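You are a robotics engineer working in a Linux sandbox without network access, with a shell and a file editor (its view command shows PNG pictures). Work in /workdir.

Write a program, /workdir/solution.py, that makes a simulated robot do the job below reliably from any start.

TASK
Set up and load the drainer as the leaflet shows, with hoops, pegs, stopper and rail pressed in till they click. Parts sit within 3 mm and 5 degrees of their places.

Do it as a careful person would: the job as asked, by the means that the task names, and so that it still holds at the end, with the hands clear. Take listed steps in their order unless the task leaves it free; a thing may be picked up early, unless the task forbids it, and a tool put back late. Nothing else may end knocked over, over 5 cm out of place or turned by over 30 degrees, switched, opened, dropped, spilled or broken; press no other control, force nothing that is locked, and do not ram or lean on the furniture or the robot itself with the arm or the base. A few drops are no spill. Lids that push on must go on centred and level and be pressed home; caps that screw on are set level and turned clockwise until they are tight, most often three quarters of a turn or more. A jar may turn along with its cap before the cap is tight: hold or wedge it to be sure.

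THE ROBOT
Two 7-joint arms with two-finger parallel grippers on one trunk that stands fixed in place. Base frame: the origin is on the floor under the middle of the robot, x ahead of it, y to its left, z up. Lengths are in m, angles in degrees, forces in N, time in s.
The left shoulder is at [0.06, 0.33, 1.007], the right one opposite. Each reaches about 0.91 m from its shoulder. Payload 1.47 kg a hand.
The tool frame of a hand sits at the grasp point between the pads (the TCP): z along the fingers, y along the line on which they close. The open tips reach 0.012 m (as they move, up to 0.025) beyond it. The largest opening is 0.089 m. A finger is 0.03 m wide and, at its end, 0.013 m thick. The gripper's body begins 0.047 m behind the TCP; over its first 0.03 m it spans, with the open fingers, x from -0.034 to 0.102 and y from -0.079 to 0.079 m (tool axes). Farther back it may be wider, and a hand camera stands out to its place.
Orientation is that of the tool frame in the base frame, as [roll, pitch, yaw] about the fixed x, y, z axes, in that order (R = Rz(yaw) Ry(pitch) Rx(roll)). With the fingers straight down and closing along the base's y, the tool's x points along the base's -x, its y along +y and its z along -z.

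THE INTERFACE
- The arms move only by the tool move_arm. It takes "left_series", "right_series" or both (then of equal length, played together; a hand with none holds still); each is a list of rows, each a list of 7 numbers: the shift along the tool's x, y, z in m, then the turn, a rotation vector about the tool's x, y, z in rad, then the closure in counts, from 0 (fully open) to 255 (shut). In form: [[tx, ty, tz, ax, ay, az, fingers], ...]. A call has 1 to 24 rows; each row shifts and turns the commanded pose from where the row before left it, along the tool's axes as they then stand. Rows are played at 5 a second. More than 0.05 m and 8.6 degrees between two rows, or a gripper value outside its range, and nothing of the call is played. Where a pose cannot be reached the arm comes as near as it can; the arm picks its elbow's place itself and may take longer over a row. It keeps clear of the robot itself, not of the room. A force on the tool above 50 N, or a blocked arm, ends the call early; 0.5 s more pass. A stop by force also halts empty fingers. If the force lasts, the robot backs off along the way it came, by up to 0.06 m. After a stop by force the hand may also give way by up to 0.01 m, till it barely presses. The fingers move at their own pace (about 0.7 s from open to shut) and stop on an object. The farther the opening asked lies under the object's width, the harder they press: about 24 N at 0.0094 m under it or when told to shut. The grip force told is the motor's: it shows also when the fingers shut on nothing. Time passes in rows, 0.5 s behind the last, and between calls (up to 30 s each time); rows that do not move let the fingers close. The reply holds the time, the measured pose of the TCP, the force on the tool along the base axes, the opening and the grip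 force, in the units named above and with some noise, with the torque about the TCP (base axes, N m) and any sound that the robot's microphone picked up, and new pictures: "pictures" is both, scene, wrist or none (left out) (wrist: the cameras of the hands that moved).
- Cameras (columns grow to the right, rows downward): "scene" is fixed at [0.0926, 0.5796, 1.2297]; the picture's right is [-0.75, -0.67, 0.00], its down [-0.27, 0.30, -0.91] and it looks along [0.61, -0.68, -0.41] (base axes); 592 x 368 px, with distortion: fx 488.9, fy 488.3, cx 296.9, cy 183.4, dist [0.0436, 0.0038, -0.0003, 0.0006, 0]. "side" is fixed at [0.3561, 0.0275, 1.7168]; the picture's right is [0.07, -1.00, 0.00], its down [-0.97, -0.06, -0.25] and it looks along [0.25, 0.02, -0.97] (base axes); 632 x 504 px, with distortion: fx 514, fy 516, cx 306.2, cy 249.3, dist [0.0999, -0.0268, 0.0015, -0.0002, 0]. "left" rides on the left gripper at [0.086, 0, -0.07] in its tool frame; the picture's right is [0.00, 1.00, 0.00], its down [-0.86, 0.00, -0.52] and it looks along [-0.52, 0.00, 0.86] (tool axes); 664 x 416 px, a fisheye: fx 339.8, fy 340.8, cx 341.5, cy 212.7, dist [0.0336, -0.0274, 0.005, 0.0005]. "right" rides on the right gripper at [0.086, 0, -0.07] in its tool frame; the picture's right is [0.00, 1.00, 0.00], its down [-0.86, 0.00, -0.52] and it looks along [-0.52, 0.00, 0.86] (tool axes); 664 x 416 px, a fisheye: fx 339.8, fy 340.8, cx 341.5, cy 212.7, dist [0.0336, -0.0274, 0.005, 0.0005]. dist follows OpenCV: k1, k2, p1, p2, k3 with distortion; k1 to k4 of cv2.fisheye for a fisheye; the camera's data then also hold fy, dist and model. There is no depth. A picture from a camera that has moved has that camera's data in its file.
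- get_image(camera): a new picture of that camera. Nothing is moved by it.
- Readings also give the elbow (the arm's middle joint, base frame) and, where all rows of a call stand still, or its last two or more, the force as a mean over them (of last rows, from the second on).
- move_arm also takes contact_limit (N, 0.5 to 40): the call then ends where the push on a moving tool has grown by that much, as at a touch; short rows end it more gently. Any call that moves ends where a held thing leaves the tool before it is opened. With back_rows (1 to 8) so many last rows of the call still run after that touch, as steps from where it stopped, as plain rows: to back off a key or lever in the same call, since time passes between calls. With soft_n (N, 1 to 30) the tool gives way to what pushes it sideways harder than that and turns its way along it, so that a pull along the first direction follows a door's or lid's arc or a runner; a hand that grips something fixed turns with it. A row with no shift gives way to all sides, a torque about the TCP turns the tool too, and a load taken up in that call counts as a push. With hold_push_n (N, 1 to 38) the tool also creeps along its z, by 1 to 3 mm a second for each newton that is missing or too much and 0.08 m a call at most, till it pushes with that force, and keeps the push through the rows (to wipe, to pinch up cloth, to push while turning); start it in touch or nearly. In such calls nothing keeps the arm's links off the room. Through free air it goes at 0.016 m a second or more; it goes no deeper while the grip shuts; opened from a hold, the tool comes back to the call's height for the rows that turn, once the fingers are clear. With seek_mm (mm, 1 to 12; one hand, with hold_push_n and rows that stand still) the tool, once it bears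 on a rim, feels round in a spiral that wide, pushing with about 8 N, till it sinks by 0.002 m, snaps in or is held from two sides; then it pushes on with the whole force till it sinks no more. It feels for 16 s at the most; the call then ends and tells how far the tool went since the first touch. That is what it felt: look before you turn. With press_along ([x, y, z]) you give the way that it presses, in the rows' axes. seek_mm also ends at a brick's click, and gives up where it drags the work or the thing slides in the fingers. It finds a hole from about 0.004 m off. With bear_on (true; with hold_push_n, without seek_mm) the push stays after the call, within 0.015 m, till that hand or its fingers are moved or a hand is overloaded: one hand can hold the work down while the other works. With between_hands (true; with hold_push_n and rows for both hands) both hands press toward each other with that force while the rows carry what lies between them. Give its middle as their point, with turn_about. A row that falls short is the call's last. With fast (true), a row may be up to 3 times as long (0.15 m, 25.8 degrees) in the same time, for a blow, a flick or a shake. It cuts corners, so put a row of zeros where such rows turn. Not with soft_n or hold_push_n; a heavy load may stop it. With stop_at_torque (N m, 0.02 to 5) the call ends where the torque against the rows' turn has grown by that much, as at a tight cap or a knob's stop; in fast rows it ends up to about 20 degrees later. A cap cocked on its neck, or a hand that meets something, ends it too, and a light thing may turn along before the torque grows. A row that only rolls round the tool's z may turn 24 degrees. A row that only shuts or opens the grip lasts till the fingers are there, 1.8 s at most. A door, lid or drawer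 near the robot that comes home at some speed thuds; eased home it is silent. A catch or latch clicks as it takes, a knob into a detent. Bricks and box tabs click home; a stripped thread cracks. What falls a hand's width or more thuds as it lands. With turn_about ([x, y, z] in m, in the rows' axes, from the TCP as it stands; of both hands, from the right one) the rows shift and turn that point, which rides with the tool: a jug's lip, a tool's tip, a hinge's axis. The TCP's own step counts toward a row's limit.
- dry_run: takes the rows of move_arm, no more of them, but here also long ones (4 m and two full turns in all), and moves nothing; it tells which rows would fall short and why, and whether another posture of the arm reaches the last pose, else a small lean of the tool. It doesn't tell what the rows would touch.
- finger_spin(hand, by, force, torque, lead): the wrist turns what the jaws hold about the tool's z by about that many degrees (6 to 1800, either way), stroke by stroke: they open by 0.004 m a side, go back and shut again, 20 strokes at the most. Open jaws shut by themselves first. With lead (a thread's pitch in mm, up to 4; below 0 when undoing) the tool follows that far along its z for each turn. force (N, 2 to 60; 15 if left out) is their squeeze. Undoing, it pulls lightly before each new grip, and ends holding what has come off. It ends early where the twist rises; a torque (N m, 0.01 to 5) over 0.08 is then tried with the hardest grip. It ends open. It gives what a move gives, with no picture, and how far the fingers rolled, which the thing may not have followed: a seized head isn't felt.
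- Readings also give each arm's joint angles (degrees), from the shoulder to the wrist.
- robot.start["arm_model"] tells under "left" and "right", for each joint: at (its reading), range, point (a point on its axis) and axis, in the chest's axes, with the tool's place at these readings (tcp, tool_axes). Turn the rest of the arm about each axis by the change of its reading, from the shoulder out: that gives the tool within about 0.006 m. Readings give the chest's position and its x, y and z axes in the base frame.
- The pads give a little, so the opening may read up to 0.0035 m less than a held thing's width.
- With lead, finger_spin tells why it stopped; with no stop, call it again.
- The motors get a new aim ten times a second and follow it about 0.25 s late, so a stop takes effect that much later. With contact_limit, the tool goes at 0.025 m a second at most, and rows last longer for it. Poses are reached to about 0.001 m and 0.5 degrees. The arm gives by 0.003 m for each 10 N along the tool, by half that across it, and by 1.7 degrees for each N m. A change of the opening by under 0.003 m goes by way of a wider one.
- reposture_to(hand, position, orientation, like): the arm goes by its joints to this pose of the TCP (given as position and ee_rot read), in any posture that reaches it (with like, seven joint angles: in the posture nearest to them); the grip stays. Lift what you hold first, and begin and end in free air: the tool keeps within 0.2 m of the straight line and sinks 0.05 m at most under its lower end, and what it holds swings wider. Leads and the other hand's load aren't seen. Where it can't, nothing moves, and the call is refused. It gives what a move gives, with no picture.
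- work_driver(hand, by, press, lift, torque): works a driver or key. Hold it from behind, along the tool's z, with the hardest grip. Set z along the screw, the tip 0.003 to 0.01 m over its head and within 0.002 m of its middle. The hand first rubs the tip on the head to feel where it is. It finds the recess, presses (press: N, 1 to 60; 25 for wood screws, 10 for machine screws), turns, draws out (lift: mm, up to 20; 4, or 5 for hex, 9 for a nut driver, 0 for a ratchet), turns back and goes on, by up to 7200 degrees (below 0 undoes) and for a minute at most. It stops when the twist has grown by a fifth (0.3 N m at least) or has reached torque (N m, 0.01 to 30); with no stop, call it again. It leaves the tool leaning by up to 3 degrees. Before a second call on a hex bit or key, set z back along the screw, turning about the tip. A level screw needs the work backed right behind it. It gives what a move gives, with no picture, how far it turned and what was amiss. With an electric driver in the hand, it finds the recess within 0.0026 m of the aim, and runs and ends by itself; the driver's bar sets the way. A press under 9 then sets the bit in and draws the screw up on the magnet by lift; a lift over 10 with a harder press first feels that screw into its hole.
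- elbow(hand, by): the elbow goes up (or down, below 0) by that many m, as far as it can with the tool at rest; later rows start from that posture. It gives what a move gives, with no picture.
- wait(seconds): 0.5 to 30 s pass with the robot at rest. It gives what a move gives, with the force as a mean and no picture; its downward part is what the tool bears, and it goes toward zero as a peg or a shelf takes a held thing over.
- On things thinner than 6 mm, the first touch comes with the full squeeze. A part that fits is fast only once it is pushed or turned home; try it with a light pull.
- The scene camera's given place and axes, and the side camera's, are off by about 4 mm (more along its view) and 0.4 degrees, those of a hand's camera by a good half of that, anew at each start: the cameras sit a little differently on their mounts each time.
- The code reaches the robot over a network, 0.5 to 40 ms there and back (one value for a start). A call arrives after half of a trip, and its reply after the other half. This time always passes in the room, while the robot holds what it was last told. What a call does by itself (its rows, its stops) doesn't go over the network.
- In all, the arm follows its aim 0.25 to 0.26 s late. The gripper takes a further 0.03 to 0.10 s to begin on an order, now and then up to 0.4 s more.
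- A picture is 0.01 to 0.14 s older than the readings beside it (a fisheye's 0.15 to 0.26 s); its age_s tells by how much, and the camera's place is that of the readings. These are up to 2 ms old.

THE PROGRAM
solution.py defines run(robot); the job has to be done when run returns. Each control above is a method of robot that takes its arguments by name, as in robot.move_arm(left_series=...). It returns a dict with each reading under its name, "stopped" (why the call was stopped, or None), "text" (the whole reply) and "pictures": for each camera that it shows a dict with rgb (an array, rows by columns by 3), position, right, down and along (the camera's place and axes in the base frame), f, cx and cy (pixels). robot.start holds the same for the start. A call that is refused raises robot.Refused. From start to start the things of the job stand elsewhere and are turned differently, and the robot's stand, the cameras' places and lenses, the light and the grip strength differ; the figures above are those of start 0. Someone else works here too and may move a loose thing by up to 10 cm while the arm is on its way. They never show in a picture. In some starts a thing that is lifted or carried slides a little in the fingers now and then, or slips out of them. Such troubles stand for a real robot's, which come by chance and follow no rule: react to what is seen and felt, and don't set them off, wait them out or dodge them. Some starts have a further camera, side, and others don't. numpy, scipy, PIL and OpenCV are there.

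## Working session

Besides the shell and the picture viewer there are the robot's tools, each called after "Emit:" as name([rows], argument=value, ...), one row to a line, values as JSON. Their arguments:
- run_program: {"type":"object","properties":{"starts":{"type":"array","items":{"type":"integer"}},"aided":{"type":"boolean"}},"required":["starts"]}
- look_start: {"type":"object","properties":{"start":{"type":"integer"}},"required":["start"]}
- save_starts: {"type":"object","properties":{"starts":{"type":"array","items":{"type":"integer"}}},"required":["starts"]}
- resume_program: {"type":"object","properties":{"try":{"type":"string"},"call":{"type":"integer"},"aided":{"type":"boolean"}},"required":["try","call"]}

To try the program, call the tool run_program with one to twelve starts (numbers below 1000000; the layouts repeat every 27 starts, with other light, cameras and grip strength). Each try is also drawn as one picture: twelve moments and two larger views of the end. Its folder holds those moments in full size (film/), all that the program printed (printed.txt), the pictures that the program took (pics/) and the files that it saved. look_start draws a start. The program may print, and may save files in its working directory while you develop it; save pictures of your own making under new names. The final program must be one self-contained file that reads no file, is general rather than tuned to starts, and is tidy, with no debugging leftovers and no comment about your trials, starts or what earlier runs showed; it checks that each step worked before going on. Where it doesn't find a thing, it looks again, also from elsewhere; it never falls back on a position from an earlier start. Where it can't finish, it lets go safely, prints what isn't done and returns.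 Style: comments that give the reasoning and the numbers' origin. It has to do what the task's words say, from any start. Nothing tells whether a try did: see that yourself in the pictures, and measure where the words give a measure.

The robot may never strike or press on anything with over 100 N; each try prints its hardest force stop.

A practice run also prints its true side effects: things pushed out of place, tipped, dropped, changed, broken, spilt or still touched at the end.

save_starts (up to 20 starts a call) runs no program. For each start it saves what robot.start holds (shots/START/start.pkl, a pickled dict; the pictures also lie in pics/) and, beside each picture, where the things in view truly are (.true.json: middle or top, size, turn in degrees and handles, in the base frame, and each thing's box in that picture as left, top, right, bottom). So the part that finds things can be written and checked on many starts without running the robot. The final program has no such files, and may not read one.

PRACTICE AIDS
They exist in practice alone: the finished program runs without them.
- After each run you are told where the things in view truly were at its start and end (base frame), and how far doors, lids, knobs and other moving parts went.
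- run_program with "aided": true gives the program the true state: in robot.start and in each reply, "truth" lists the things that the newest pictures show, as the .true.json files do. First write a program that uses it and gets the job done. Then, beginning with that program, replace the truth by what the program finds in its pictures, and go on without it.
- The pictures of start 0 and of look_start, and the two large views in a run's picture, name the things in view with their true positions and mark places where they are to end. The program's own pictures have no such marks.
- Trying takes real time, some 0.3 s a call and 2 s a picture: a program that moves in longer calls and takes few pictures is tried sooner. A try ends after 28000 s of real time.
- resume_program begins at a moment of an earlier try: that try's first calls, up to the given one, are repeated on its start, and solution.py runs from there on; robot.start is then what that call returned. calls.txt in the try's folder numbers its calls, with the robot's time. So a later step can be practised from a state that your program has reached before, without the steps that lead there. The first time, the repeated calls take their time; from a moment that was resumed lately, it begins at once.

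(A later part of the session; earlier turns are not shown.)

Emit:
run_program(starts=[0,1,3,5], aided=true)

```text
start 0: the program ran to its end; ended at 946 s after 357 calls; force stops 0; side effects: none; picture: runs/018_start0/film.png
truly, at the start (base frame, m): drainer base middle [0.701, -0.005, 0.767], turned -90.0 degrees; hooked cutlery cup middle [0.711, -0.283, 0.796], turned 17.0 degrees; cup divider middle [0.593, -0.141, 0.756], turned 25.0 degrees; saucer middle [0.716, 0.191, 0.813], turned -90.0 degrees; saucer middle [0.716, 0.256, 0.813], turned -90.0 degrees; amber tea glass middle [0.571, 0.185, 0.788], turned -90.0 degrees; amber tea glass middle [0.571, 0.275, 0.788], turned -90.0 degrees; saucer hoop middle [0.561, 0.105, 0.791], turned -90.0 degrees; saucer hoop middle [0.561, 0.06, 0.791], turned -90.0 degrees; saucer hoop middle [0.561, 0.015, 0.791], turned -90.0 degrees; orange peg middle [0.561, -0.035, 0.781], turned -90.0 degrees; orange peg middle [0.561, -0.08, 0.781], turned -90.0 degrees; black drain stopper middle [0.607, -0.322, 0.764], turned 60.0 degrees; steel rail middle [0.711, -0.19, 0.812], turned -90.0 degrees
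truly, at the end (base frame, m): drainer base middle [0.701, -0.005, 0.767], turned -90.0 degrees; hooked cutlery cup middle [0.716, -0.093, 0.83], turned -90.0 degrees; cup divider middle [0.593, -0.141, 0.756], turned 25.0 degrees; saucer middle [0.716, 0.191, 0.813], turned -90.0 degrees; saucer middle [0.716, 0.256, 0.813], turned -90.0 degrees; amber tea glass middle [0.571, 0.185, 0.788], turned -90.0 degrees; amber tea glass middle [0.571, 0.275, 0.788], turned -90.0 degrees; saucer hoop middle [0.701, 0.045, 0.799], turned -90.0 degrees; saucer hoop middle [0.701, 0.075, 0.799], turned -90.0 degrees; saucer hoop middle [0.701, 0.105, 0.799], turned -90.0 degrees; orange peg middle [0.666, -0.013, 0.789], turned -90.0 degrees; orange peg middle [0.736, -0.013, 0.789], turned -60.0 degrees; black drain stopper middle [0.649, -0.08, 0.772], turned 91.0 degrees; steel rail middle [0.716, -0.115, 0.821], turned -90.0 degrees; red checked tea towel middle [0.69, 0.488, 0.759]; yellow dish cloth middle [0.746, -0.464, 0.762]
hoop: in place, 1.0 mm and 0.4 degrees off
hoop: in place, 0.6 mm and 0.2 degrees off
hoop: in place, 0.7 mm and 0.2 degrees off
peg: in place, 2.0 mm and 0.7 degrees off
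peg: in place, 0.5 mm and 0.2 degrees off
stopper: the stopper will not go into its place
stopper: in place, 1.9 mm and 2.4 degrees off
rail: in place, 1.1 mm and 0.3 degrees off
cup: the hand met something on its way to the cup
cup: the cup was not where it had been
cup: the cup is 1.4 mm and 0 degrees off its place
Not done: cup, divider, saucer, saucer, glass, glass

start 1: the program ran to its end; ended at 421 s after 172 calls; force stops 0; side effects: none; picture: runs/018_start1/film.png
truly, at the start (base frame, m): drainer base middle [0.701, -0.105, 0.767], turned -90.0 degrees; hooked cutlery cup middle [0.745, -0.389, 0.796], turned 143.0 degrees; cup divider middle [0.566, -0.303, 0.756], turned 86.0 degrees; saucer middle [0.716, 0.091, 0.813], turned -90.0 degrees; saucer middle [0.716, 0.156, 0.813], turned -90.0 degrees; amber tea glass middle [0.571, 0.085, 0.788], turned -90.0 degrees; amber tea glass middle [0.571, 0.175, 0.788], turned -90.0 degrees; saucer hoop middle [0.561, 0.005, 0.791], turned -90.0 degrees; saucer hoop middle [0.561, -0.04, 0.791], turned -90.0 degrees; saucer hoop middle [0.561, -0.085, 0.791], turned -90.0 degrees; orange peg middle [0.561, -0.135, 0.781], turned -90.0 degrees; orange peg middle [0.561, -0.18, 0.781], turned -90.0 degrees; black drain stopper middle [0.615, -0.371, 0.764], turned 114.0 degrees; steel rail middle [0.711, -0.29, 0.812], turned -90.0 degrees; brown parts board middle [0.656, -0.105, 0.778], turned -90.0 degrees
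truly, at the end (base frame, m): drainer base middle [0.701, -0.105, 0.767], turned -90.0 degrees; hooked cutlery cup middle [0.745, -0.389, 0.796], turned 143.0 degrees; cup divider middle [0.566, -0.303, 0.756], turned 86.0 degrees; saucer middle [0.716, 0.091, 0.813], turned -90.0 degrees; saucer middle [0.716, 0.156, 0.813], turned -90.0 degrees; amber tea glass middle [0.571, 0.085, 0.788], turned -90.0 degrees; amber tea glass middle [0.571, 0.175, 0.788], turned -90.0 degrees; saucer hoop middle [0.701, -0.055, 0.799], turned -90.0 degrees; saucer hoop middle [0.701, -0.025, 0.799], turned -90.0 degrees; saucer hoop middle [0.701, 0.005, 0.799], turned -90.0 degrees; orange peg middle [0.736, -0.113, 0.789], turned -90.0 degrees; orange peg middle [0.666, -0.113, 0.789], turned -90.0 degrees; black drain stopper middle [0.615, -0.371, 0.764], turned 114.0 degrees; steel rail middle [0.711, -0.29, 0.812], turned -90.0 degrees; red checked tea towel middle [0.69, 0.388, 0.759]
hoop: in place, 0.6 mm and 0.3 degrees off
hoop: the left arm cannot change its posture
hoop: in place, 0.5 mm and 0.2 degrees off
hoop: in place, 0.6 mm and 0.3 degrees off
peg: in place, 2.4 mm and 2.0 degrees off
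peg: in place, 2.0 mm and 2.3 degrees off
stopper: no grip on the stopper is within reach
stopper: no grip on the stopper is within reach
stopper: no grip on the stopper is within reach
Not done: stopper, rail, cup, divider, saucer, saucer, glass, glass

start 3: the program ran to its end; ended at 534 s after 215 calls; force stops 0; side effects: none; picture: runs/018_start3/film.png
truly, at the start (base frame, m): drainer base middle [0.701, 0.045, 0.767], turned -90.0 degrees; hooked cutlery cup middle [0.75, -0.234, 0.796], turned 151.0 degrees; cup divider middle [0.646, -0.191, 0.756], turned 21.0 degrees; saucer middle [0.716, 0.241, 0.813], turned -90.0 degrees; saucer middle [0.716, 0.306, 0.813], turned -90.0 degrees; amber tea glass middle [0.571, 0.235, 0.788], turned -90.0 degrees; amber tea glass middle [0.571, 0.325, 0.788], turned -90.0 degrees; saucer hoop middle [0.561, 0.155, 0.791], turned -90.0 degrees; saucer hoop middle [0.561, 0.11, 0.791], turned -90.0 degrees; saucer hoop middle [0.561, 0.065, 0.791], turned -90.0 degrees; orange peg middle [0.561, 0.015, 0.781], turned -90.0 degrees; orange peg middle [0.561, -0.03, 0.781], turned -90.0 degrees; black drain stopper middle [0.604, -0.193, 0.764], turned 18.0 degrees; steel rail middle [0.711, -0.14, 0.812], turned -90.0 degrees; brown parts board middle [0.656, 0.045, 0.778], turned -90.0 degrees
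truly, at the end (base frame, m): drainer base middle [0.701, 0.045, 0.767], turned -90.0 degrees; hooked cutlery cup middle [0.75, -0.234, 0.796], turned 151.0 degrees; cup divider middle [0.646, -0.191, 0.756], turned 21.0 degrees; saucer middle [0.716, 0.241, 0.813], turned -90.0 degrees; saucer middle [0.716, 0.306, 0.813], turned -90.0 degrees; amber tea glass middle [0.571, 0.235, 0.788], turned -90.0 degrees; amber tea glass middle [0.571, 0.325, 0.788], turned -90.0 degrees; saucer hoop middle [0.701, 0.095, 0.799], turned -90.0 degrees; saucer hoop middle [0.701, 0.125, 0.799], turned -90.0 degrees; saucer hoop middle [0.701, 0.155, 0.799], turned -90.0 degrees; orange peg middle [0.666, 0.037, 0.789], turned -90.0 degrees; orange peg middle [0.736, 0.037, 0.789], turned -89.0 degrees; black drain stopper middle [0.649, -0.03, 0.772], turned 47.0 degrees; steel rail middle [0.712, -0.123, 0.815], turned -90.0 degrees; red checked tea towel middle [0.69, 0.538, 0.759]; yellow dish cloth middle [0.746, -0.414, 0.762]
hoop: in place, 0.9 mm and 0.3 degrees off
hoop: the right arm finds no way
hoop: in place, 0.6 mm and 0.3 degrees off
hoop: in place, 0.6 mm and 0.2 degrees off
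peg: in place, 0.2 mm and 0.1 degrees off
peg: in place, 2.0 mm and 1.1 degrees off
stopper: in place, 1.7 mm and 1.4 degrees off
rail: the rail has left the right hand
rail: the right arm finds no way
rail: the right arm finds no way
Not done: rail, cup, divider, saucer, saucer, glass, glass

start 5: the program ran to its end; ended at 646 s after 293 calls; force stops 0; side effects: none; picture: runs/018_start5/film.png
truly, at the start (base frame, m): drainer base middle [0.701, -0.055, 0.767], turned -90.0 degrees; hooked cutlery cup middle [0.623, -0.302, 0.796], turned -175.0 degrees; cup divider middle [0.544, -0.328, 0.756], turned 55.0 degrees; saucer middle [0.716, 0.141, 0.813], turned -90.0 degrees; saucer middle [0.716, 0.206, 0.813], turned -90.0 degrees; amber tea glass middle [0.571, 0.135, 0.788], turned -90.0 degrees; amber tea glass middle [0.571, 0.225, 0.788], turned -90.0 degrees; saucer hoop middle [0.561, 0.055, 0.791], turned -90.0 degrees; saucer hoop middle [0.561, 0.01, 0.791], turned -90.0 degrees; saucer hoop middle [0.561, -0.035, 0.791], turned -90.0 degrees; orange peg middle [0.561, -0.085, 0.781], turned -90.0 degrees; orange peg middle [0.561, -0.13, 0.781], turned -90.0 degrees; black drain stopper middle [0.773, -0.294, 0.764], turned -155.0 degrees; steel rail middle [0.711, -0.24, 0.812], turned -90.0 degrees; brown parts board middle [0.656, -0.055, 0.778], turned -90.0 degrees; yellow dish cloth middle [0.746, -0.514, 0.762]
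truly, at the end (base frame, m): drainer base middle [0.701, -0.055, 0.767], turned -90.0 degrees; hooked cutlery cup middle [0.718, -0.143, 0.83], turned -90.0 degrees; cup divider middle [0.544, -0.328, 0.756], turned 55.0 degrees; saucer middle [0.716, 0.141, 0.813], turned -90.0 degrees; saucer middle [0.716, 0.206, 0.813], turned -90.0 degrees; amber tea glass middle [0.571, 0.135, 0.788], turned -90.0 degrees; amber tea glass middle [0.571, 0.225, 0.788], turned -90.0 degrees; saucer hoop middle [0.701, -0.005, 0.799], turned -90.0 degrees; saucer hoop middle [0.701, 0.025, 0.799], turned -90.0 degrees; saucer hoop middle [0.701, 0.055, 0.799], turned -90.0 degrees; orange peg middle [0.666, -0.063, 0.789], turned -90.0 degrees; orange peg middle [0.736, -0.063, 0.789], turned -86.0 degrees; black drain stopper middle [0.649, -0.13, 0.772], turned -95.0 degrees; steel rail middle [0.718, -0.165, 0.821], turned -90.0 degrees; red checked tea towel middle [0.69, 0.438, 0.759]; yellow dish cloth middle [0.746, -0.514, 0.762]
hoop: in place, 0.4 mm and 0.4 degrees off
hoop: in place, 0.5 mm and 0.5 degrees off
hoop: in place, 0.5 mm and 0.3 degrees off
peg: in place, 0.3 mm and 0.1 degrees off
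peg: in place, 0.5 mm and 0.1 degrees off
stopper: in place, 2.1 mm and 2.2 degrees off
rail: in place, 1.4 mm and 0.9 degrees off
cup: the cup will not go into its place
cup: the cup is 8.2 mm and 10 degrees off its place
cup: the cup is 4.5 mm and 6 degrees off its place
Not done: cup, divider, saucer, saucer, glass, glass
```

```bash
cd /workdir; grep -v '^  #' runs/018_start0/log.txt | cut -c1-150 | sed -n 1,200p | grep -v found
```

```text
      fit base w12 match 0.82 n[77, 83, 177, 207, 157, 54, 177, 197, 153, 56] moved [ 1.  -0.7  2.8] 0.2deg err[ 0.2 -0.1  0.5] tilt 0.0/0
      fit base w5 match 0.82 n[77, 83, 177, 207, 157, 54, 177, 197, 153, 56] moved [ 0. -0. -0.] 0.0deg err[ 0.2 -0.1  0.5] tilt 0.0/0
== step 0 hoop call 24 t52
   fetch hoop left cost 0.1 w12+12 z[ 0.18  0.   -0.98] x[0.98 0.   0.18]
      fit hoop match 0.87 tint 0.80 n[14] moved [ 0.9  0.1 -0.1] 0.5deg err[0.9 0.2 0.5] tilt 0.2/0 cpu 0.2
   watch 2 [-0.05 -0.28  0.1 ] cpu 1.0
      fit hoop match 0.74 tint 0.69 n[20, 30] moved [-1.2  0.5  0.1] 0.2deg err[ 0.4  0.6 -0.3] tilt 0.3/0 cpu 1.2
      fit base match 0.80 tint 0.82 n[222, 190] moved [ 0.1 -0.2 -0.4] 0.1deg err[ 0.3 -0.3  0.1] tilt 0.0/0 cpu 0.7
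   lower True left 0.6
   press True
      fit base match 0.84 tint 0.82 n[215, 180] moved [ 0.1 -0.1 -0.2] 0.0deg err[ 0.4 -0.4 -0.1] tilt 0.0/0 cpu 0.8
      fit hoop match 0.76 tint 0.80 n[15, 30] moved [-0.3  0.5 -0.7] 0.4deg err[-0.   0.1 -0.9] tilt 0.3/0 cpu 0.5
>> hoop: in place, 1.0 mm and 0.4 degrees off
== step 1 hoop call 44 t120
   fetch hoop left cost 0.7 w50+12 z[ 0.01 -0.17 -0.98] x[-0.   -0.98  0.17]
      fit hoop match 0.89 tint 0.85 n[29] moved [-0.  -0.4  0.1] 0.1deg err[ 0.1 -0.2  0.1] tilt 0.2/0 cpu 0.2
   watch 2 [-0.22 -0.18  0.1 ] cpu 1.4
      fit hoop match 0.77 tint 0.80 n[51, 25] moved [ 0.1 -0.1 -0.2] 0.2deg err[ 0.5 -0.3 -0.5] tilt 0.1/0 cpu 1.3
      fit base match 0.77 tint 0.82 n[154, 112] moved [-0.2 -0.1  0.4] 0.1deg err[ 0.2 -0.5  0.3] tilt 0.0/0 cpu 0.5
   lower True left 1.0
   press True
      fit base match 0.79 tint 0.83 n[147, 111] moved [-0.3  0.2  0.2] 0.0deg err[-0.1 -0.3  0.5] tilt 0.0/0 cpu 1.0
      fit hoop match 0.78 tint 0.85 n[29, 26] moved [ 0.2  0.  -0.6] 0.2deg err[-0.  -0.3 -0.1] tilt 0.2/0 cpu 0.5
>> hoop: in place, 0.6 mm and 0.2 degrees off
== step 2 hoop call 69 t169
   fetch hoop left cost 0.9 w50+12 z[ 0.   -0.17 -0.98] x[ 0.   -0.98  0.17]
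      fit hoop match 0.86 tint 0.90 n[29] moved [-0.  -0.3 -0. ] 0.3deg err[ 0.3 -0.2 -0. ] tilt 0.1/0 cpu 0.2
   watch 2 [-0.26 -0.1   0.1 ] cpu 1.6
      fit hoop match 0.74 tint 0.82 n[50, 19] moved [ 0.3 -0.2  0. ] 0.4deg err[ 0.4 -0.6  0.4] tilt 0.3/0 cpu 1.5
      fit base match 0.74 tint 0.85 n[119, 130] moved [ 0.3 -0.2  0.3] 0.1deg err[ 0.2 -0.5  0.8] tilt 0.0/0 cpu 0.7
   lower True left 0.9
   press True
      fit base match 0.76 tint 0.84 n[122, 128] moved [0.2 0.4 0.1] 0.0deg err[ 0.3 -0.1  0.9] tilt 0.0/0 cpu 1.0
      fit hoop match 0.76 tint 0.86 n[29, 23] moved [-0.   0.1 -0.7] 0.2deg err[ 0.3 -0.   0.2] tilt 0.2/0 cpu 0.5
>> hoop: in place, 0.7 mm and 0.2 degrees off
== step 3 peg call 90 t214
   fetch peg left cost 0.2 w14+12 z[ 0.17 -0.31 -0.93] x[ 0.47 -0.81  0.36]
      fit peg match 0.78 tint 0.82 n[6] moved [ 0.4 -0.2  0. ] 0.1deg err[ 0.4 -0.7 -0.6] tilt 0.9/0 cpu 0.3
   watch 2 [-0.14 -0.24  0.1 ] cpu 1.8
      fit peg match 0.77 tint 0.54 n[10, 4] moved [ 0.2 -0.   0.1] 1.7deg err[ 0.4 -0.5  0.1] tilt 1.4/1 cpu 1.2
      fit base match 0.75 tint 0.72 n[195, 130] moved [0.  0.1 0.1] 0.1deg err[0.4 0.  0.9] tilt 0.0/0 cpu 0.9
   lower True left 0.8
   press True
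      fit base match 0.75 tint 0.71 n[166, 129] moved [ 0.  -0.3  0. ] 0.0deg err[ 0.4 -0.3  0.9] tilt 0.0/0 cpu 1.1
      fit peg match 0.86 tint 0.82 n[6, 6] moved [-0.1  0.4 -1.9] 0.7deg err[ 0.3  0.1 -1.2] tilt 0.7/0 cpu 0.2
>> peg: in place, 2.0 mm and 0.7 degrees off
== step 4 peg call 113 t262
   fetch peg left cost 0.1 w14+12 z[ 0.14 -0.1  -0.99] x[ 0.85 -0.5   0.17]
      fit peg match 0.83 tint 0.91 n[7] moved [ 1.   0.3 -0. ] 0.2deg err[ 0.5 -0.2 -0.6] tilt 0.9/0 cpu 0.2
   watch 2 [-0.14 -0.24  0.1 ] cpu 2.0
      fit peg match 0.79 tint 0.63 n[11, 4] moved [0.2 0.2 0. ] 1.3deg err[ 0.3 -0.1 -0.2] tilt 1.3/1 cpu 1.0
      fit base match 0.74 tint 0.87 n[199, 124] moved [0.2 0.1 0. ] 0.1deg err[ 0.6 -0.2  1. ] tilt 0.0/0 cpu 0.6
   lower True left -0.3
   press True
      fit base match 0.77 tint 0.90 n[181, 124] moved [-0.1 -0.1 -0.2] 0.0deg err[ 0.5 -0.3  0.8] tilt 0.0/0 cpu 1.3
      fit peg match 0.81 tint 0.80 n[7, 6] moved [ 0.2  0.1 -0.4] 0.2deg err[ 0.7 -0.2  0.2] tilt 0.3/0 cpu 0.1
>> peg: in place, 0.5 mm and 0.2 degrees off
== step 5 stopper call 134 t321
   fetch stopper right cost 0.7 w18+12 z[-0. -0. -1.] x[ 0.  1. -0.]
      fit stopper match 0.91 tint 0.57 n[9] moved [ 0.6  0.8 -0.1] 0.0deg err[ 0.4  0.4 -0.8] tilt 0.1/0 cpu 0.2
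   watch 2 [-0.16  0.27  0.22] cpu 1.9
      fit stopper match 0.68 tint 0.45 n[12, 4] moved [ 1.2 -0.2 -1.9] 9.3deg err[ 0.4  0.1 -1.4] tilt 9.5/0 cpu 1.3
      fit base match 0.66 tint 0.89 n[151, 103] moved [ 0.2  0.5 -0.1] 0.3deg err[0.7 0.2 0.7] tilt 0.0/0 cpu 0.9
   lower True left 0.1
   press False
      fit stopper match 0.66 tint 0.44 n[12, 4] moved [-0. -0.  0.] 0.2deg err[ 0.8  0.7 -1.7] tilt 9.5/0 cpu 1.2
      fit base match 0.66 tint 0.89 n[151, 101] moved [-0.2 -0.1  0. ] 0.0deg err[0.5 0.2 0.7] tilt 0.0/0 cpu 0.7
   lower True left 0.2
   press False
      fit stopper match 0.68 tint 0.54 n[12, 4] moved [ 0.1 -0.3 -0.1] 0.3deg err[ 0.5  0.5 -1.7] tilt 9.8/3 cpu 1.3
      fit base match 0.66 tint 0.89 n[136, 92] moved [-0.1 -0.1 -0. ] 0.0deg err[0.4 0.1 0.7] tilt 0.0/0 cpu 0.8
   lower True left -0.4
   press False
      fit stopper match 0.70 tint 0.50 n[12, 4] moved [ 0.1 -0.1 -0.1] 0.3deg err[ 0.6 -0.5 -2.1] tilt 9.9/3 cpu 1.5
      fit base match 0.65 tint 0.90 n[136, 92] moved [ 0.  -0.3 -0.1] 0.0deg err[ 0.4 -0.2  0.6] tilt 0.0/0 cpu 0.8
   lower True left -0.4
   press False
      fit stopper match 0.72 tint 0.51 n[11, 4] moved [ 0.1 -0.2 -0.1] 0.3deg err[ 1.5 -0.2 -1.9] tilt 10.0/3 cpu 1.2
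      fit base match 0.66 tint 0.89 n[135, 92] moved [ 0.   0.4 -0. ] 0.0deg err[0.4 0.2 0.6] tilt 0.0/0 cpu 0.7
   lower True left -0.6
   press False
      fit stopper match 0.74 tint 0.57 n[11, 4] moved [ 0.  -0.1 -0.1] 0.1deg err[ 1.4 -0.2 -2.1] tilt 10.0/3 cpu 1.5
      fit base match 0.67 tint 0.89 n[134, 92] moved [ 0.2  0.2 -0. ] 0.1deg err[0.6 0.4 0.5] tilt 0.0/0 cpu 0.8
   lower True left -0.8
   press False
>> stopper: the stopper will not go into its place
   watch 2 [-0.28  0.    0.1 ] cpu 2.8
      fit stopper match 0.66 tint 0.48 n[12, 4] moved [-0.1  0.3  0.2] 0.1deg err[ 0.4  0.2 -2.2] tilt 0.1/7 cpu 1.4
   lower True left -1.6
== step 5 stopper call 214 t476
   fetch stopper right cost 0.5 w18+12 z[ 0.  0. -1.] x[1. 0. 0.]
      fit stopper match 0.89 tint 0.45 n[9] moved [-1.6  0.2  0.1] 0.1deg err[ 0.3 -0.2 -1.3] tilt 0.2/0 cpu 0.2
   watch 2 [-0.22  0.08  0.08] cpu 1.5
      fit stopper match 0.61 tint 0.09 n[12, 4] moved [ 1.1 -0.9  1.3] 10.9deg err[ 1.  -0.7 -0.4] tilt 10.9/0 cpu 0.8
      fit base match 0.71 tint 0.88 n[180, 93] moved [ 0.7 -0.8  0.5] 0.1deg err[ 1.2 -0.4  1. ] tilt 0.0/0 cpu 0.4
   lower True left 1.1
   press True
      fit base match 0.74 tint 0.91 n[173, 102] moved [-0.5 -0.   0.1] 0.0deg err[ 0.8 -0.5  1.1] tilt 0.0/0 cpu 1.1
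      fit stopper match 0.82 tint 0.52 n[6, 4] moved [ 0.2  0.2 -1.8] 2.4deg err[ 1.1 -0.3 -0.9] tilt 2.4/0 cpu 0.2
>> stopper: in place, 1.9 mm and 2.4 degrees off
== step 6 rail call 238 t519
   fetch rail right cost 0.0 w5+12 z[ 0.17 -0.   -0.99] x[0.99 0.   0.17]
      fit rail match 0.80 tint 0.01 n[60] moved [ 0.9 -0.5 -0.2] 0.5deg err[ 1.2 -0.8 -0. ] tilt 0.4/0 cpu 0.4
   watch 2 [-0.22  0.18  0.1 ] cpu 0.6
      fit rail match 0.70 tint 0.48 n[36, 58] moved [ 0.3 -0.9 -0.5] 0.8deg err[ 1.4 -1.1 -1.1] tilt 0.5/0 cpu 1.8
      fit base match 0.75 tint 0.71 n[148, 102] moved [ 0.2 -0.1 -0.1] 0.2deg err[ 0.9 -0.6  1. ] tilt 0.0/0 cpu 0.6
   lower True left -0.4
   press True
      fit base match 0.75 tint 0.75 n[160, 99] moved [-0.4  0.1 -0. ] 0.1deg err[ 0.6 -0.5  0.9] tilt 0.0/0 cpu 1.2
      fit rail match 0.75 tint 0.00 n[61, 58] moved [ 0.4  0.1 -1. ] 0.3deg err[ 0.8 -0.4 -0.1] tilt 0.3/0 cpu 0.8
>> rail: in place, 1.1 mm and 0.3 degrees off
== step 7 cup call 262 t555
   fetch cup right cost 1.0 w57+12 z[-0.05  0.17 -0.99] x[-0.28  0.94  0.17]
      fit cup match 0.70 tint 0.54 n[78] moved [ 0.1  0.8 -0.1] 0.3deg err[ 1.2  0.1 -1.3] tilt 0.2/0 cpu 0.5
>> cup: the hand met something on its way to the cup
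== step 7 cup call 268 t571
   fetch cup right cost 1.0 w57+12 z[-0.05  0.16 -0.99] x[-0.28  0.94  0.17]
      NOFIT cup match 0.03 tint 0.15 n[79] moved [0. 0. 0.] 0.0deg err[ 79.2 -10.9  -1.3] tilt 0.2/0 cpu 0.4
>> cup: the cup was not where it had been
== step 7 cup call 279 t599
   fetch cup right cost 1.1 w57+12 z[-0.06  0.16 -0.98] x[-0.41  0.9   0.18]
      fit cup match 0.68 tint 0.43 n[78] moved [ 0.4 -0.6  0.4] 1.6deg err[ 0.9  0.7 -1.2] tilt 0.5/0 cpu 0.5
   watch 2 [-0.05  0.28  0.11] cpu 1.0
      fit cup match 0.65 tint 0.41 n[129, 47] moved [ 0.8 -1.2 -0.1] 0.2deg err[-0.1 -1.5 -1. ] tilt 0.3/1 cpu 2.8
      fit rail match 0.72 tint 0.00 n[32, 21] moved [-0.4 -0.1 -0.1] 1.5deg err[ 0.4 -0.5 -0.1] tilt 0.4/0 cpu 0.5
   lower True left 1.2
      NOFIT rail match 0.40 tint 0.00 n[16, 19] moved [0. 0. 0.] 0.0deg err[ 0.4 -7.5 -1.1] tilt 0.4/7 cpu 0.5
      NOFIT cup match 0.32 tint 0.61 n[82, 55] moved [-0.2  0.8  1.2] 0.2deg err[ 0.8 -9.   1.5] tilt 0.5/9 cpu 1.0
   no cup cpu 16.0
   no cup cpu 15.9
   no cup cpu 13.3
   no cup cpu 15.1
   no cup cpu 12.2
   no cup cpu 15.0
   no cup cpu 14.9
>> cup: the cup is 1.4 mm and 0 degrees off its place
>> Not done: cup, divider, saucer, saucer, glass, glass
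cpu 331
```

```bash
cd /workdir; awk '/== step 7 cup call 262/,/no cup/' runs/018_start0/log.txt | grep '^  #' | cut -c1-170 | head -50
```

```text
  #263 t563 r n19  p[ 714.1 -289.   907.1] e[ 0.6  0.3 -0.9] F[-1  0  0] w12.0  
  #264 t564 r n2  p[ 713.6 -288.4  907. ] e[ 0.1  0.9 -1. ] F[ 0  0 -1] w68.9  
  #265 t565 r n1  p[ 713.7 -288.4  907. ] e[ 0.2  0.9 -1. ] F[0 1 0] w68.9  
  #266 t568 r n10 c3.0 p[ 712.7 -289.1  862.6] e[-1.  -0.7 -0.3] F[0 0 0] w69.5  
  #267 t569 r n5 c3.0 p[ 712.7 -288.5  856.8]  F[ 0 -1  1] w69.5 TOUCH4 
  #268 t571 r n5  p[ 714.9 -291.3  925.7] e[ 0.8  1.3 -0.7] F[0 0 0] w69.5  
  #269 t573 r n5  p[ 713.1 -287.8  907.1] e[-0.6  0.6 -0.8] F[0 0 0] w68.9  
  #270 t574 r n1  p[ 713.1 -287.9  907.1] e[-0.6  0.5 -0.8] F[1 0 0] w68.9  
  #271 t576 r n2  p[ 713.1 -287.9  907.1] e[-0.6  0.5 -0.8] F[ 0  0 -1] w88.8  
  #272 t579 r n5  p[ 712.4 -287.1  907.1] e[-0.7  0.8  0. ] F[0 0 0] w88.8  
  #273 t580 r n1  p[ 712.4 -287.2  907.1] e[-0.7  0.7  0. ] F[0 0 0] w88.8  
  #274 t586 r n16  p[ 725.5 -378.5  880.7] e[-1.   1.2  0.7] F[0 0 0] w88.8  
  #275 t587 r n1  p[ 725.4 -378.2  880.5] e[-1.1  1.5  0.5] F[0 1 0] w88.8  
  #276 t592 l n14  p[ 419.5  419.7 1048.6] e[-0.5 -0.3 -1.4] F[ 1  1 -1] w20.7  
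  #277 t595 l reposture_to n0  p[ 401.9   -7.4 1046.3]  F[0 0 0] w20.7  
  #278 t598 l n13  p[ 615.6 -217.2  863.7] e[0.  0.6 1. ] F[1 1 1] w20.7  
  #279 t599 l n1  p[ 615.5 -217.1  863.7] e[-0.1  0.7  1. ] F[-1  0  0] w20.7  
  #280 t616 l n24  p[481.3 213.4 988.8] e[-1.8 -1.1 -1.1] F[0 0 0] w20.7  
  #281 t619 l n12  p[ 419.4  419.5 1050.5] e[-0.6 -0.5  0.5] F[0 0 0] w20.7  
  #282 t623 r n17  p[ 634.4 -276.5  908.2] e[-1.  -0.1  0.6] F[0 0 0] w88.8  
  #283 t624 r n2  p[ 634.4 -276.5  908.2] e[-1.  -0.1  0.6] F[0 0 0] w68.8  
  #284 t625 r n1  p[ 634.4 -276.5  908.2] e[-1.  -0.1  0.6] F[ 1 -2  0] w68.8  
  #285 t628 r n9 c3.0 p[ 635.8 -276.   862.8] e[-0.   0.2 -0.2] F[ 0 -1  0] w68.8  
  #286 t629 r n5 c3.0 p[ 633.4 -272.8  841.9] e[-1.1  0.2 -0.4] F[ 1 -1  1] w68.8  
  #287 t630 r n1 c3.0 p[ 634.5 -271.7  837.4] e[ 0.2  0.7 -0.9] F[0 0 0] w68.8  
  #288 t631 r n1 c3.0 p[ 634.4 -271.6  838.6] e[0.1 0.8 0.3] F[1 0 0] w68.8  
  #289 t632 r n1 c3.0 p[ 634.6 -271.7  838.9] e[0.3 0.7 0.6] F[-1  0  0] w68.8  
  #290 t632 r n1 c3.0 p[ 634.1 -273.1  838.7] e[-0.2 -0.7  0.4] F[0 0 0] w68.8  
  #291 t633 r n2  p[ 634.2 -273.1  838.8] e[-0.1 -0.7  0.5] F[0 0 0] w56.8  
  #292 t639 r n24  p[ 704.2 -114.4  988.3] e[ 1.2  0.9 -0.5] F[0 0 0] w56.8  
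  #293 t641 r n7  p[714.3 -87.3 903.3] e[-0.8  0.1 -0.4] F[0 0 0] w56.8  
  #294 t643 l n2  p[ 419.6  419.4 1050.4] e[-0.4 -0.6  0.4] F[0 0 0] w20.7  
  #295 t645 l reposture_to n0  p[ 504.4  148.2 1046.8]  F[1 0 0] w20.7  
  #296 t647 l n9  p[664.9  82.4 967.3] e[-1.1  0.4  0.9] F[0 0 0] w20.7  
  #297 t648 l n1  p[664.8  82.6 967.5] e[-1.2  0.6  1.1] F[1 0 0] w20.7  
  #298 t653 r n3 c3.0 p[715.2 -96.6 894. ] e[-0.1 -0.7  0.1] F[ 0  0 -1] w56.8  heard: pop
  #299 t654 r n2 c3.0 p[ 714.8 -100.9  891.6] e[-0.3  0.  -0.3] F[ 0  0 -1] w56.8  
  #300 t654 r n1 c3.0 p[ 715.8 -101.5  890.3] e[ 0.7 -0.6  0.4] F[0 0 0] w56.8  
  #301 t655 r n1 c3.0 p[ 715.  -100.8  889.8] e[-0.1  0.1 -0.1] F[ 0 -1  0] w56.8  
  #302 t658 r n15 c2.5 p[ 714.9 -101.1  875.1]  F[-1  0  0] w56.8 TOUCH13 
  #303 t659 r n2  p[ 714.9 -101.1  875.1] e[0. 0. 0.] F[0 1 0] w64.2  
  #304 t661 r n5  p[ 711.3 -100.9  944.7] e[ 0.5  0.2 -0.1] F[0 0 1] w63.9  
  #305 t662 l n1  p[664.8  82.6 967.5] e[-1.2  0.6  1.1] F[-1  0  0] w20.7  
  #306 t667 r n5  p[ 711.3 -101.1  944.4] e[ 0.  -0.1  0. ] F[0 0 0] w64.6  
  #307 t668 r n1  p[ 711.3 -101.1  944.4] e[ 0.  -0.1  0. ] F[1 0 0] w64.6  
  #308 t674 r n18  p[ 690.1 -188.3  888. ] e[-1.  -0.4  0.4] F[0 0 0] w64.1  
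  #309 t675 r n1  p[ 690.  -188.   888.2] e[-1.1 -0.1  0.6] F[-1  0  0] w64.1  
  #310 t679 l n12  p[ 415.8  419.1 1049.8] e[-4.2 -0.9 -0.2] F[ 0  1 -1] w20.7  
  #311 t682 l reposture_to n0  p[ 455.7   58.3 1047.4]  F[ 0 -1 -1] w20.7  
  #312 t685 l n11  p[617.2 -50.7 868. ] e[ 0.3  1.2 -1.1] F[ 0 -1  0] w20.7  
```

View /workdir/runs/018_start0/film.png

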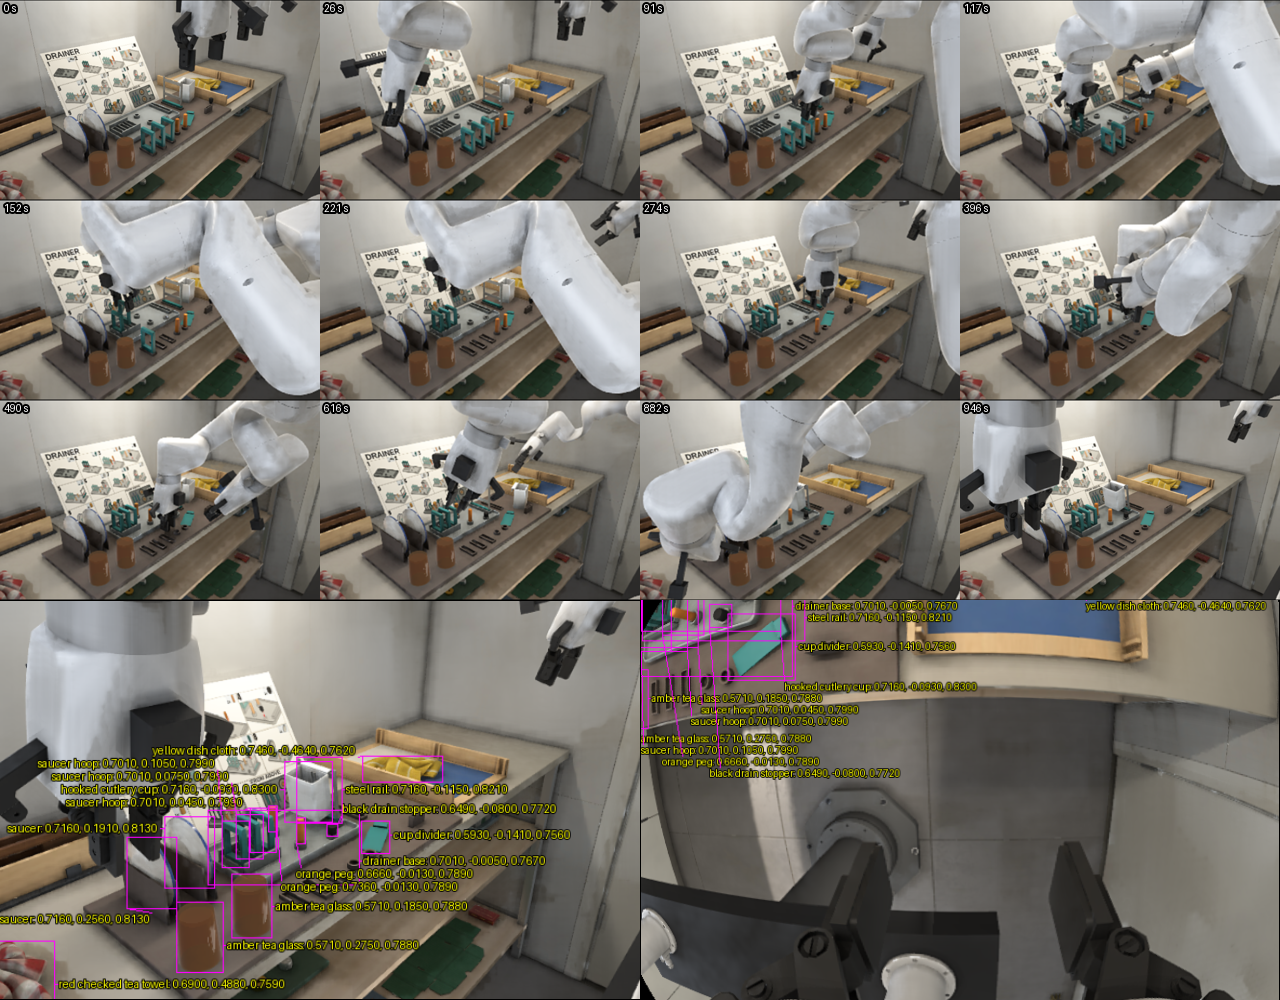

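```bash
cd /workdir; awk '/== step 7 cup/,/cpu 999/' runs/018_start5/log.txt | cut -c1-150 | head -64; grep -v '^  #' runs/018_start5/log.txt | grep -E 'fit (stopper|rail)|lower|press' | head -32 | tail -12 | cut -c1-150
```

```text
== step 7 cup call 198 t435
   fetch cup right cost 0.5 w57+12 z[ 0.   -0.17 -0.99] x[ 0.07 -0.98  0.17]
  #199 t441 r n16  p[ 623.4 -298.6  910.2] e[ 1.9 -1.7  1.1] F[ 0 -1  0] w12.0  
  #200 t443 r n2  p[ 623.5 -298.5  910.2] e[ 2.  -1.6  1.1] F[0 0 0] w69.4  
  #201 t444 r n1  p[ 623.5 -298.5  910.2] e[ 2.  -1.6  1.1] F[0 0 1] w69.4  
      fit cup match 0.71 tint 0.38 n[77] moved [ 0.1  0.4 -0.3] 0.5deg err[-1.5 -0.2 -0.4] tilt 0.9/0 cpu 0.4
  #202 t447 r n10 c3.0 p[ 621.4 -297.5  864.2] e[-0.5 -1.1  0.4] F[-1  0  0] w69.4  
  #203 t448 r n5 c3.0 p[ 622.7 -300.8  844.5] e[ 0.8 -0.8  1.4] F[0 0 0] w69.4  
  #204 t449 r n1 c3.0 p[ 621.7 -300.2  840.4] e[-0.2  0.5  1.2] F[-1 -1  0] w69.4  
  #205 t450 r n1 c3.0 p[ 622.1 -301.4  839.4] e[ 0.2 -0.7  0.2] F[1 0 0] w69.4  
  #206 t451 r n2  p[ 622.1 -301.3  839.6] e[ 0.2 -0.6  0.4] F[0 0 1] w57.2  
  #207 t456 l n20  p[ 420.3  417.3 1052.7] e[ 0.3 -2.7  2.7] F[-1  0 -1] w55.7  
  #208 t462 r n24  p[ 715.  -138.3  961.9] e[-0.3 -0.5  0.9] F[ 0  1 -1] w57.2  
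  #209 t463 r n2  p[ 715.3 -139.3  903.8] e[ 0.  -1.5 -0.1] F[0 1 0] w57.2  
  #210 t468 l n17  p[713.6  35.8 950.6] e[-1.4 -4.5 -0.6] F[0 0 0] w55.7  
   watch 2 [0.05 0.28 0.11] cpu 1.1
  #211 t469 l n1  p[714.6  36.2 950.9] e[-0.4 -4.1 -0.3] F[0 0 0] w55.7  
      fit cup match 0.64 tint 0.45 n[128, 47] moved [ 0.1 -0.9  0.5] 0.5deg err[ 0.3 -1.4  0.2] tilt 0.4/2 cpu 3.1
      fit rail match 0.71 tint 0.00 n[33, 17] moved [ 0.8  0.2 -0.1] 1.0deg err[ 0.6  0.3 -0.4] tilt 0.4/0 cpu 0.6
  #212 t475 r n3 c3.0 p[ 714.6 -144.2  895.1]  F[ 0  0 -1] w57.2 TOUCH3 heard: pop
   lower False left 22.2
  #213 t475 r n1  p[ 715.5 -142.8  901.8] e[ 0.9  1.4 -0.5] F[ 0 -1  0] w57.2  
  #214 t476 r n1  p[ 716.1 -138.1  902. ] e[ 0.9  0.7 -0.3] F[0 0 0] w57.2  
  #215 t477 l n1  p[714.7  36.2 950.9] e[-0.3 -4.1 -0.3] F[ 0 -1  0] w55.7  
      fit cup match 0.65 tint 0.44 n[128, 47] moved [-0.2 -0.1 -0.2] 0.2deg err[ 0.1 -1.8  0.1] tilt 0.5/2 cpu 2.4
      fit rail match 0.68 tint 0.00 n[33, 22] moved [ 0.2 -0.6 -0.2] 0.6deg err[ 0.8 -0.4 -0.6] tilt 0.5/0 cpu 0.3
  #216 t481 r n3 c3.0 p[ 715.2 -143.7  895.8]  F[0 0 1] w57.2 TOUCH3 
   lower False left 22.8
  #217 t482 r n1  p[ 715.6 -143.5  901.4] e[ 0.4  0.2 -1. ] F[0 0 0] w57.2  
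  #218 t483 r n1  p[ 717.1 -137.4  900.8] e[ 1.   0.7 -1.6] F[ 0  0 -1] w57.2  
  #219 t484 l n1  p[714.7  36.2 950.9] e[-0.3 -4.1 -0.3] F[0 0 0] w55.7  
      fit cup match 0.64 tint 0.45 n[128, 47] moved [ 0.1 -0.1  0.1] 0.1deg err[ 0.2 -2.1 -0.1] tilt 0.6/2 cpu 2.3
      fit rail match 0.68 tint 0.00 n[33, 21] moved [ 0.3 -0.1  0.1] 0.4deg err[ 1.1 -0.5 -0.5] tilt 0.5/0 cpu 0.3
  #220 t488 r n3 c3.0 p[ 716.  -142.4  895.9]  F[ 0 -1  0] w57.2 TOUCH3 
   lower False left 22.9
  #221 t488 r n1  p[ 715.7 -142.5  901.3] e[-0.3 -0.1  0.2] F[ 0  0 -1] w57.2  
  #222 t489 r n1  p[ 717.5 -137.6  900.7] e[ 0.4  0.  -0.4] F[ 1  0 -1] w57.2  
  #223 t490 l n1  p[714.7  36.2 950.9] e[-0.3 -4.1 -0.3] F[ 0 -1  0] w55.7  
      fit cup match 0.65 tint 0.44 n[128, 47] moved [-0.  -0.1 -0. ] 0.1deg err[ 0.4 -1.6 -0.3] tilt 0.7/2 cpu 2.3
      fit rail match 0.70 tint 0.00 n[33, 21] moved [-0.  -0.1  0.1] 0.1deg err[ 1.  -0.6 -0.4] tilt 0.4/0 cpu 0.5
  #224 t494 r n3 c3.0 p[ 714.5 -144.9  895.8]  F[0 0 0] w57.2 TOUCH3 
   lower False left 22.6
  #225 t495 r n1  p[ 715.  -143.5  899.4] e[ 0.5  1.4 -1.5] F[ 0  0 -1] w57.2  
  #226 t496 r n1  p[ 717.9 -137.   900.5] e[ 0.5  1.  -0.4] F[-1  0 -1] w57.2  
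  #227 t496 l n1  p[714.7  36.1 950.9] e[-0.3 -4.2 -0.3] F[0 0 0] w55.7  
      fit cup match 0.65 tint 0.45 n[128, 47] moved [ 0.  0. -0.] 0.1deg err[-0.1 -1.9  0.4] tilt 0.6/2 cpu 2.9
      fit rail match 0.73 tint 0.00 n[35, 21] moved [-0.1  0.1 -0. ] 0.1deg err[ 0.9 -0.5 -0.4] tilt 0.5/0 cpu 0.5
  #228 t502 r n3 c3.0 p[ 717.1 -142.8  896.2]  F[0 0 1] w57.2 TOUCH3 
   lower False left 23.1
  #229 t502 r n1  p[ 717.2 -142.4  900.5] e[ 0.1  0.4 -0.1] F[-1  0 -1] w57.2  
  #230 t503 r n1  p[ 718.8 -136.2  900.2] e[ 0.9  1.1 -0.4] F[ 0  0 -1] w57.2  
  #231 t504 l n1  p[714.7  36.3 950.9] e[-0.3 -4.  -0.3] F[ 1 -1  0] w55.7  
      fit cup match 0.65 tint 0.44 n[128, 47] moved [ 0.1 -0.   0.1] 0.0deg err[ 0.2 -1.6  0.3] tilt 0.7/2 cpu 3.0
      fit rail match 0.71 tint 0.00 n[35, 16] moved [-0.   0.4 -0.2] 0.7deg err[ 0.9 -0.1 -0.6] tilt 0.6/0 cpu 0.5
  #232 t509 r n3 c3.0 p[ 715.9 -142.9  895.6]  F[0 0 0] w57.2 TOUCH3 
   lower False left 22.8
  #233 t510 r n1  p[ 715.5 -141.6  899.7] e[-0.4  1.3 -0.8] F[ 0  1 -1] w57.2  
  #234 t511 r n1  p[ 718.2 -134.6  900. ] e[-0.2  1.3 -0.5] F[ 0  0 -1] w57.2  
>> cup: the cup will not go into its place
  #235 t515 l n17  p[ 418.3  413.4 1053.6] e[-1.7 -6.6  3.6] F[0 0 0] w55.7  
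  #236 t519 r n17  p[ 655.6 -313.8  859.6] e[ 0.5  0.5 -1.7] F[0 1 1] w57.2  
  #237 t524 l n20  p[ 612.4 -148.5  918.1] e[-0.   1.  -4.2] F[0 0 0] w55.7  
   watch 2 [-0.05  0.28  0.11] cpu 1.0
  #238 t525 l n1  p[ 612.3 -148.4  918.3] e[-0.1  1.1 -4. ] F[0 0 1] w55.7  
      fit rail match 0.74 tint 0.45 n[46, 72] moved [-0.2 -0.5 -0.6] 0.7deg err[-0.6 -0.8 -0.5] tilt 0.7/0 cpu 2.5
   lower True left -0.2
   press False
      fit rail match 0.76 tint 0.44 n[44, 73] moved [-1.   0.1  0.3] 1.2deg err[-0.1  0.2 -0.1] tilt 1.6/2 cpu 2.6
   lower True left -0.3
   press True
      fit rail match 0.78 tint 0.00 n[60, 69] moved [-0.2  0.2 -1.4] 0.9deg err[-0.2  0.1 -0.3] tilt 0.6/0 cpu 0.9
      fit rail match 0.71 tint 0.00 n[33, 17] moved [ 0.8  0.2 -0.1] 1.0deg err[ 0.6  0.3 -0.4] tilt 0.4/0 cpu 0.6
   lower False left 22.2
      fit rail match 0.68 tint 0.00 n[33, 22] moved [ 0.2 -0.6 -0.2] 0.6deg err[ 0.8 -0.4 -0.6] tilt 0.5/0 cpu 0.3
   lower False left 22.8
      fit rail match 0.68 tint 0.00 n[33, 21] moved [ 0.3 -0.1  0.1] 0.4deg err[ 1.1 -0.5 -0.5] tilt 0.5/0 cpu 0.3
```

```bash
cd /workdir; awk '/== step 6 rail/,/cpu 999/' runs/018_start3/log.txt | cut -c1-190 | head -44; grep -B6 -A3 'finds no way' runs/018_start3/log.txt | head -12| cut -c1-190; grep -B4 -A1 REFUSED runs/018_start1/log.txt | cut -c1-300; grep 'found stopper' runs/018_start1/log.txt
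```

```text
== step 6 rail call 178 t404
   fetch rail right cost 0.0 w5+12 z[ 0.17  0.   -0.98] x[ 0.98 -0.    0.17]
  #179 t409 l n13  p[ 420.2  423.8 1050.9] e[0.2 3.8 0.9] F[0 0 1] w20.8  
  #180 t412 l reposture_to n0  p[ 419.7  419.7 1050.6]  F[-1  0  1] w20.8  
  #181 t415 r n9  p[ 703.3 -138.4  942.5] e[-1.7  1.7  1.7] F[0 0 0] w24.1  
  #182 t416 r n2  p[ 703.3 -138.4  942.5] e[-1.7  1.7  1.7] F[0 0 0] w17.6  
  #183 t417 r n1  p[ 703.3 -138.3  942.4] e[-1.7  1.8  1.6] F[0 0 0] w17.6  
      fit rail match 0.76 tint 0.00 n[43] moved [ 0.1 -0.6  0. ] 0.6deg err[ 0.6 -0.6  0.6] tilt 0.6/0 cpu 0.3
  #184 t420 r n9 c3.0 p[ 705.8 -140.8  897.6] e[0.2 0.5 1.7] F[ 1  0 -1] w17.6  
  #185 t421 r n5 c3.0 p[ 708.9 -140.   876.4] e[-0.2  1.1  1.2] F[ 0  1 -1] w17.6  
  #186 t422 r n1 c3.0 p[ 709.1 -140.7  872.9] e[-0.7  0.4  1.7] F[0 0 0] w17.6  
  #187 t423 r n1 c3.0 p[ 710.3 -141.1  871.1] e[ 0.5  0.  -0.1] F[0 0 1] w17.6  
  #188 t424 r n2  p[ 710.3 -141.   871.2] e[ 0.5  0.1 -0. ] F[0 0 0] w5.1  
  #189 t426 r n8  p[713.8 -78.  913.3]  F[ 0  0 -1] w0.0 stopped in row 8 (right hand): the held thing left the tool; the commanded pose is now the measured one 
>> rail: the rail has left the right hand
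  #190 t427 r n2  p[713.9 -79.  912.9] e[ 0.1 -1.  -0.4] F[0 0 0] w88.9  
  #191 t428 r n2  p[713.5 -79.3 962.4] e[-0.4 -0.3 -0.5] F[ 0  0 -1] w88.9  
  #192 t432 r n5  p[713.6 -79.2 962.4] e[0.1 0.1 0. ] F[ 0  0 -1] w88.9  
  #193 t433 r n1  p[713.6 -79.2 962.4] e[0.1 0.1 0. ] F[0 0 0] w88.9  
  #194 t440 r n18  p[642.8  -9.8 879.5] e[ 0.2 -0.5 -0.8] F[ 0  0 -1] w88.9  
  #195 t440 r n1  p[642.9  -9.8 879.6] e[ 0.3 -0.5 -0.7] F[-1  0  1] w88.9  
  #196 t447 r n17  p[602.9 -80.8 865.6] e[ 0.6 -0.1  1. ] F[ 0  0 -1] w88.9  
  #197 t447 r n1  p[602.9 -80.7 865.5] e[ 0.6 -0.   0.9] F[ 0 -1 -1] w88.9  
   no rail cpu 10.8
  #198 t464 r n12  p[619.6  52.  883.2] e[ 0.7 -0.1  0.5] F[0 1 1] w88.9  
  #199 t465 r n1  p[619.6  51.8 883.2] e[ 0.7 -0.3  0.5] F[0 0 0] w88.9  
  #200 t473 r n23  p[685.9  -0.1 914.1] e[-0.4 -1.2  1.9] F[ 0 -1  0] w88.9  
  #201 t474 r n1  p[685.9  -0.1 914. ] e[-0.4 -1.2  1.8] F[0 0 0] w88.9  
  #202 t480 r n16  p[ 672.  -122.4  881.5] e[-0.  -1.4 -0.8] F[0 0 0] w88.9  
  #203 t481 r n1  p[ 672.1 -122.3  881.4] e[ 0.1 -1.3 -0.9] F[1 0 1] w88.9  
   no rail cpu 10.0
  #204 t497 r n11  p[ 623.6 -292.2  861.8] e[-1.5  1.  -2.3] F[ 0 -1  1] w88.9  
  #205 t498 r n1  p[ 623.7 -292.   861.8] e[-1.4  1.2 -2.3] F[0 0 0] w88.9  
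  #206 t504 r n10  p[ 420.5 -420.  1048.7] e[ 0.5  0.  -1.3] F[1 0 0] w88.9  
  #207 t509 r reposture_to n0  p[ 531.4 -241.9 1047.2]  F[ 0 -1  1] w88.9  
>> rail: the right arm finds no way
== step 6 rail call 207 t509
  #208 t514 r n7  p[ 422.4 -420.5 1051. ] e[ 2.4 -0.5  1. ] F[0 0 0] w88.9  
  #209 t518 r reposture_to n0  p[ 536.5 -274.3 1046.5]  F[ 0 -1 -1] w88.9  
  #210 t520 r n9  p[ 657.9 -258.7  902.8] e[ 2.1  1.9 -0.9] F[0 0 0] w88.9  
  #211 t521 r n1  p[ 657.8 -259.1  903. ] e[ 2.   1.5 -0.7] F[0 0 1] w88.9  
  #212 t525 r n10  p[ 417.3 -420.3 1048.7] e[-2.7 -0.3 -1.3] F[0 0 0] w88.9  
  #213 t528 r reposture_to n0  p[ 525.2 -210.1 1047.1]  F[0 0 0] w88.9  
>> rail: the right arm finds no way
  #55 t148 l n1 c3.0 p[561.4 111.1 829.8] e[-0.   1.2 -0.6] F[0 0 0] w62.3  
  #56 t148 l n1 c3.0 p[560.9 110.  830.9] e[-0.5  0.1  0.5] F[0 1 1] w62.3  
  #57 t150 l n2  p[560.9 110.  831. ] e[-0.5  0.1  0.6] F[0 0 0] w49.7  
  #58 t153 l n11  p[701.8 124.9 864.4] e[ 0.8  0.2 -1.7] F[ 0  0 -1] w49.7  
  #59 t155 r n2  p[ 421.  -420.3 1051. ] e[ 1.  -0.3  1. ] F[0 0 0] w88.9  
  #60 t158 r reposture_to n0  p[ 443.2  -41.4 1047.7]  F[0 0 0] w88.9  
>> hoop: the right arm finds no way
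  #61 t164 r n24  p[ 423.1 -374.8 1049.7] e[ 0.3 -0.2 -0. ] F[1 0 0] w88.9  
  #62 t166 r n5  p[ 421.1 -420.6 1051.1] e[ 1.1 -0.6  1.1] F[-1  0  0] w88.9  
  #63 t169 l n16  p[577.7 -96.8 852.2] e[ 1.2 -1.4 -0.5] F[0 0 0] w49.7  
--
  #203 t481 r n1  p[ 672.1 -122.3  881.4] e[ 0.1 -1.3 -0.9] F[1 0 1] w88.9  
  #56 t162 r n1 c3.0 p[560.9  -0.2 832.6] e[0.3 0.2 0.2] F[ 0 -1  1] w61.9  
  #57 t164 r n2  p[560.8  -0.2 832.6] e[0.2 0.2 0.2] F[0 0 0] w50.1  
  #58 t167 r n14  p[702.3 -31.6 870.5] e[ 1.2 -1.8  1.6] F[-1  0  0] w50.1  
  #59 t169 l n2  p[ 421.4  419.6 1050.2] e[ 1.4 -0.4  0.2] F[0 0 0] w18.8  
  #60 reposture_to REFUSED it found no way there; nothing moved
>> hoop: the left arm cannot change its posture
   found stopper [ 614.9 -370.9  764.7] err[-0.1  0.1  0.7] tilt 179.8/0 cpu 1.9
```

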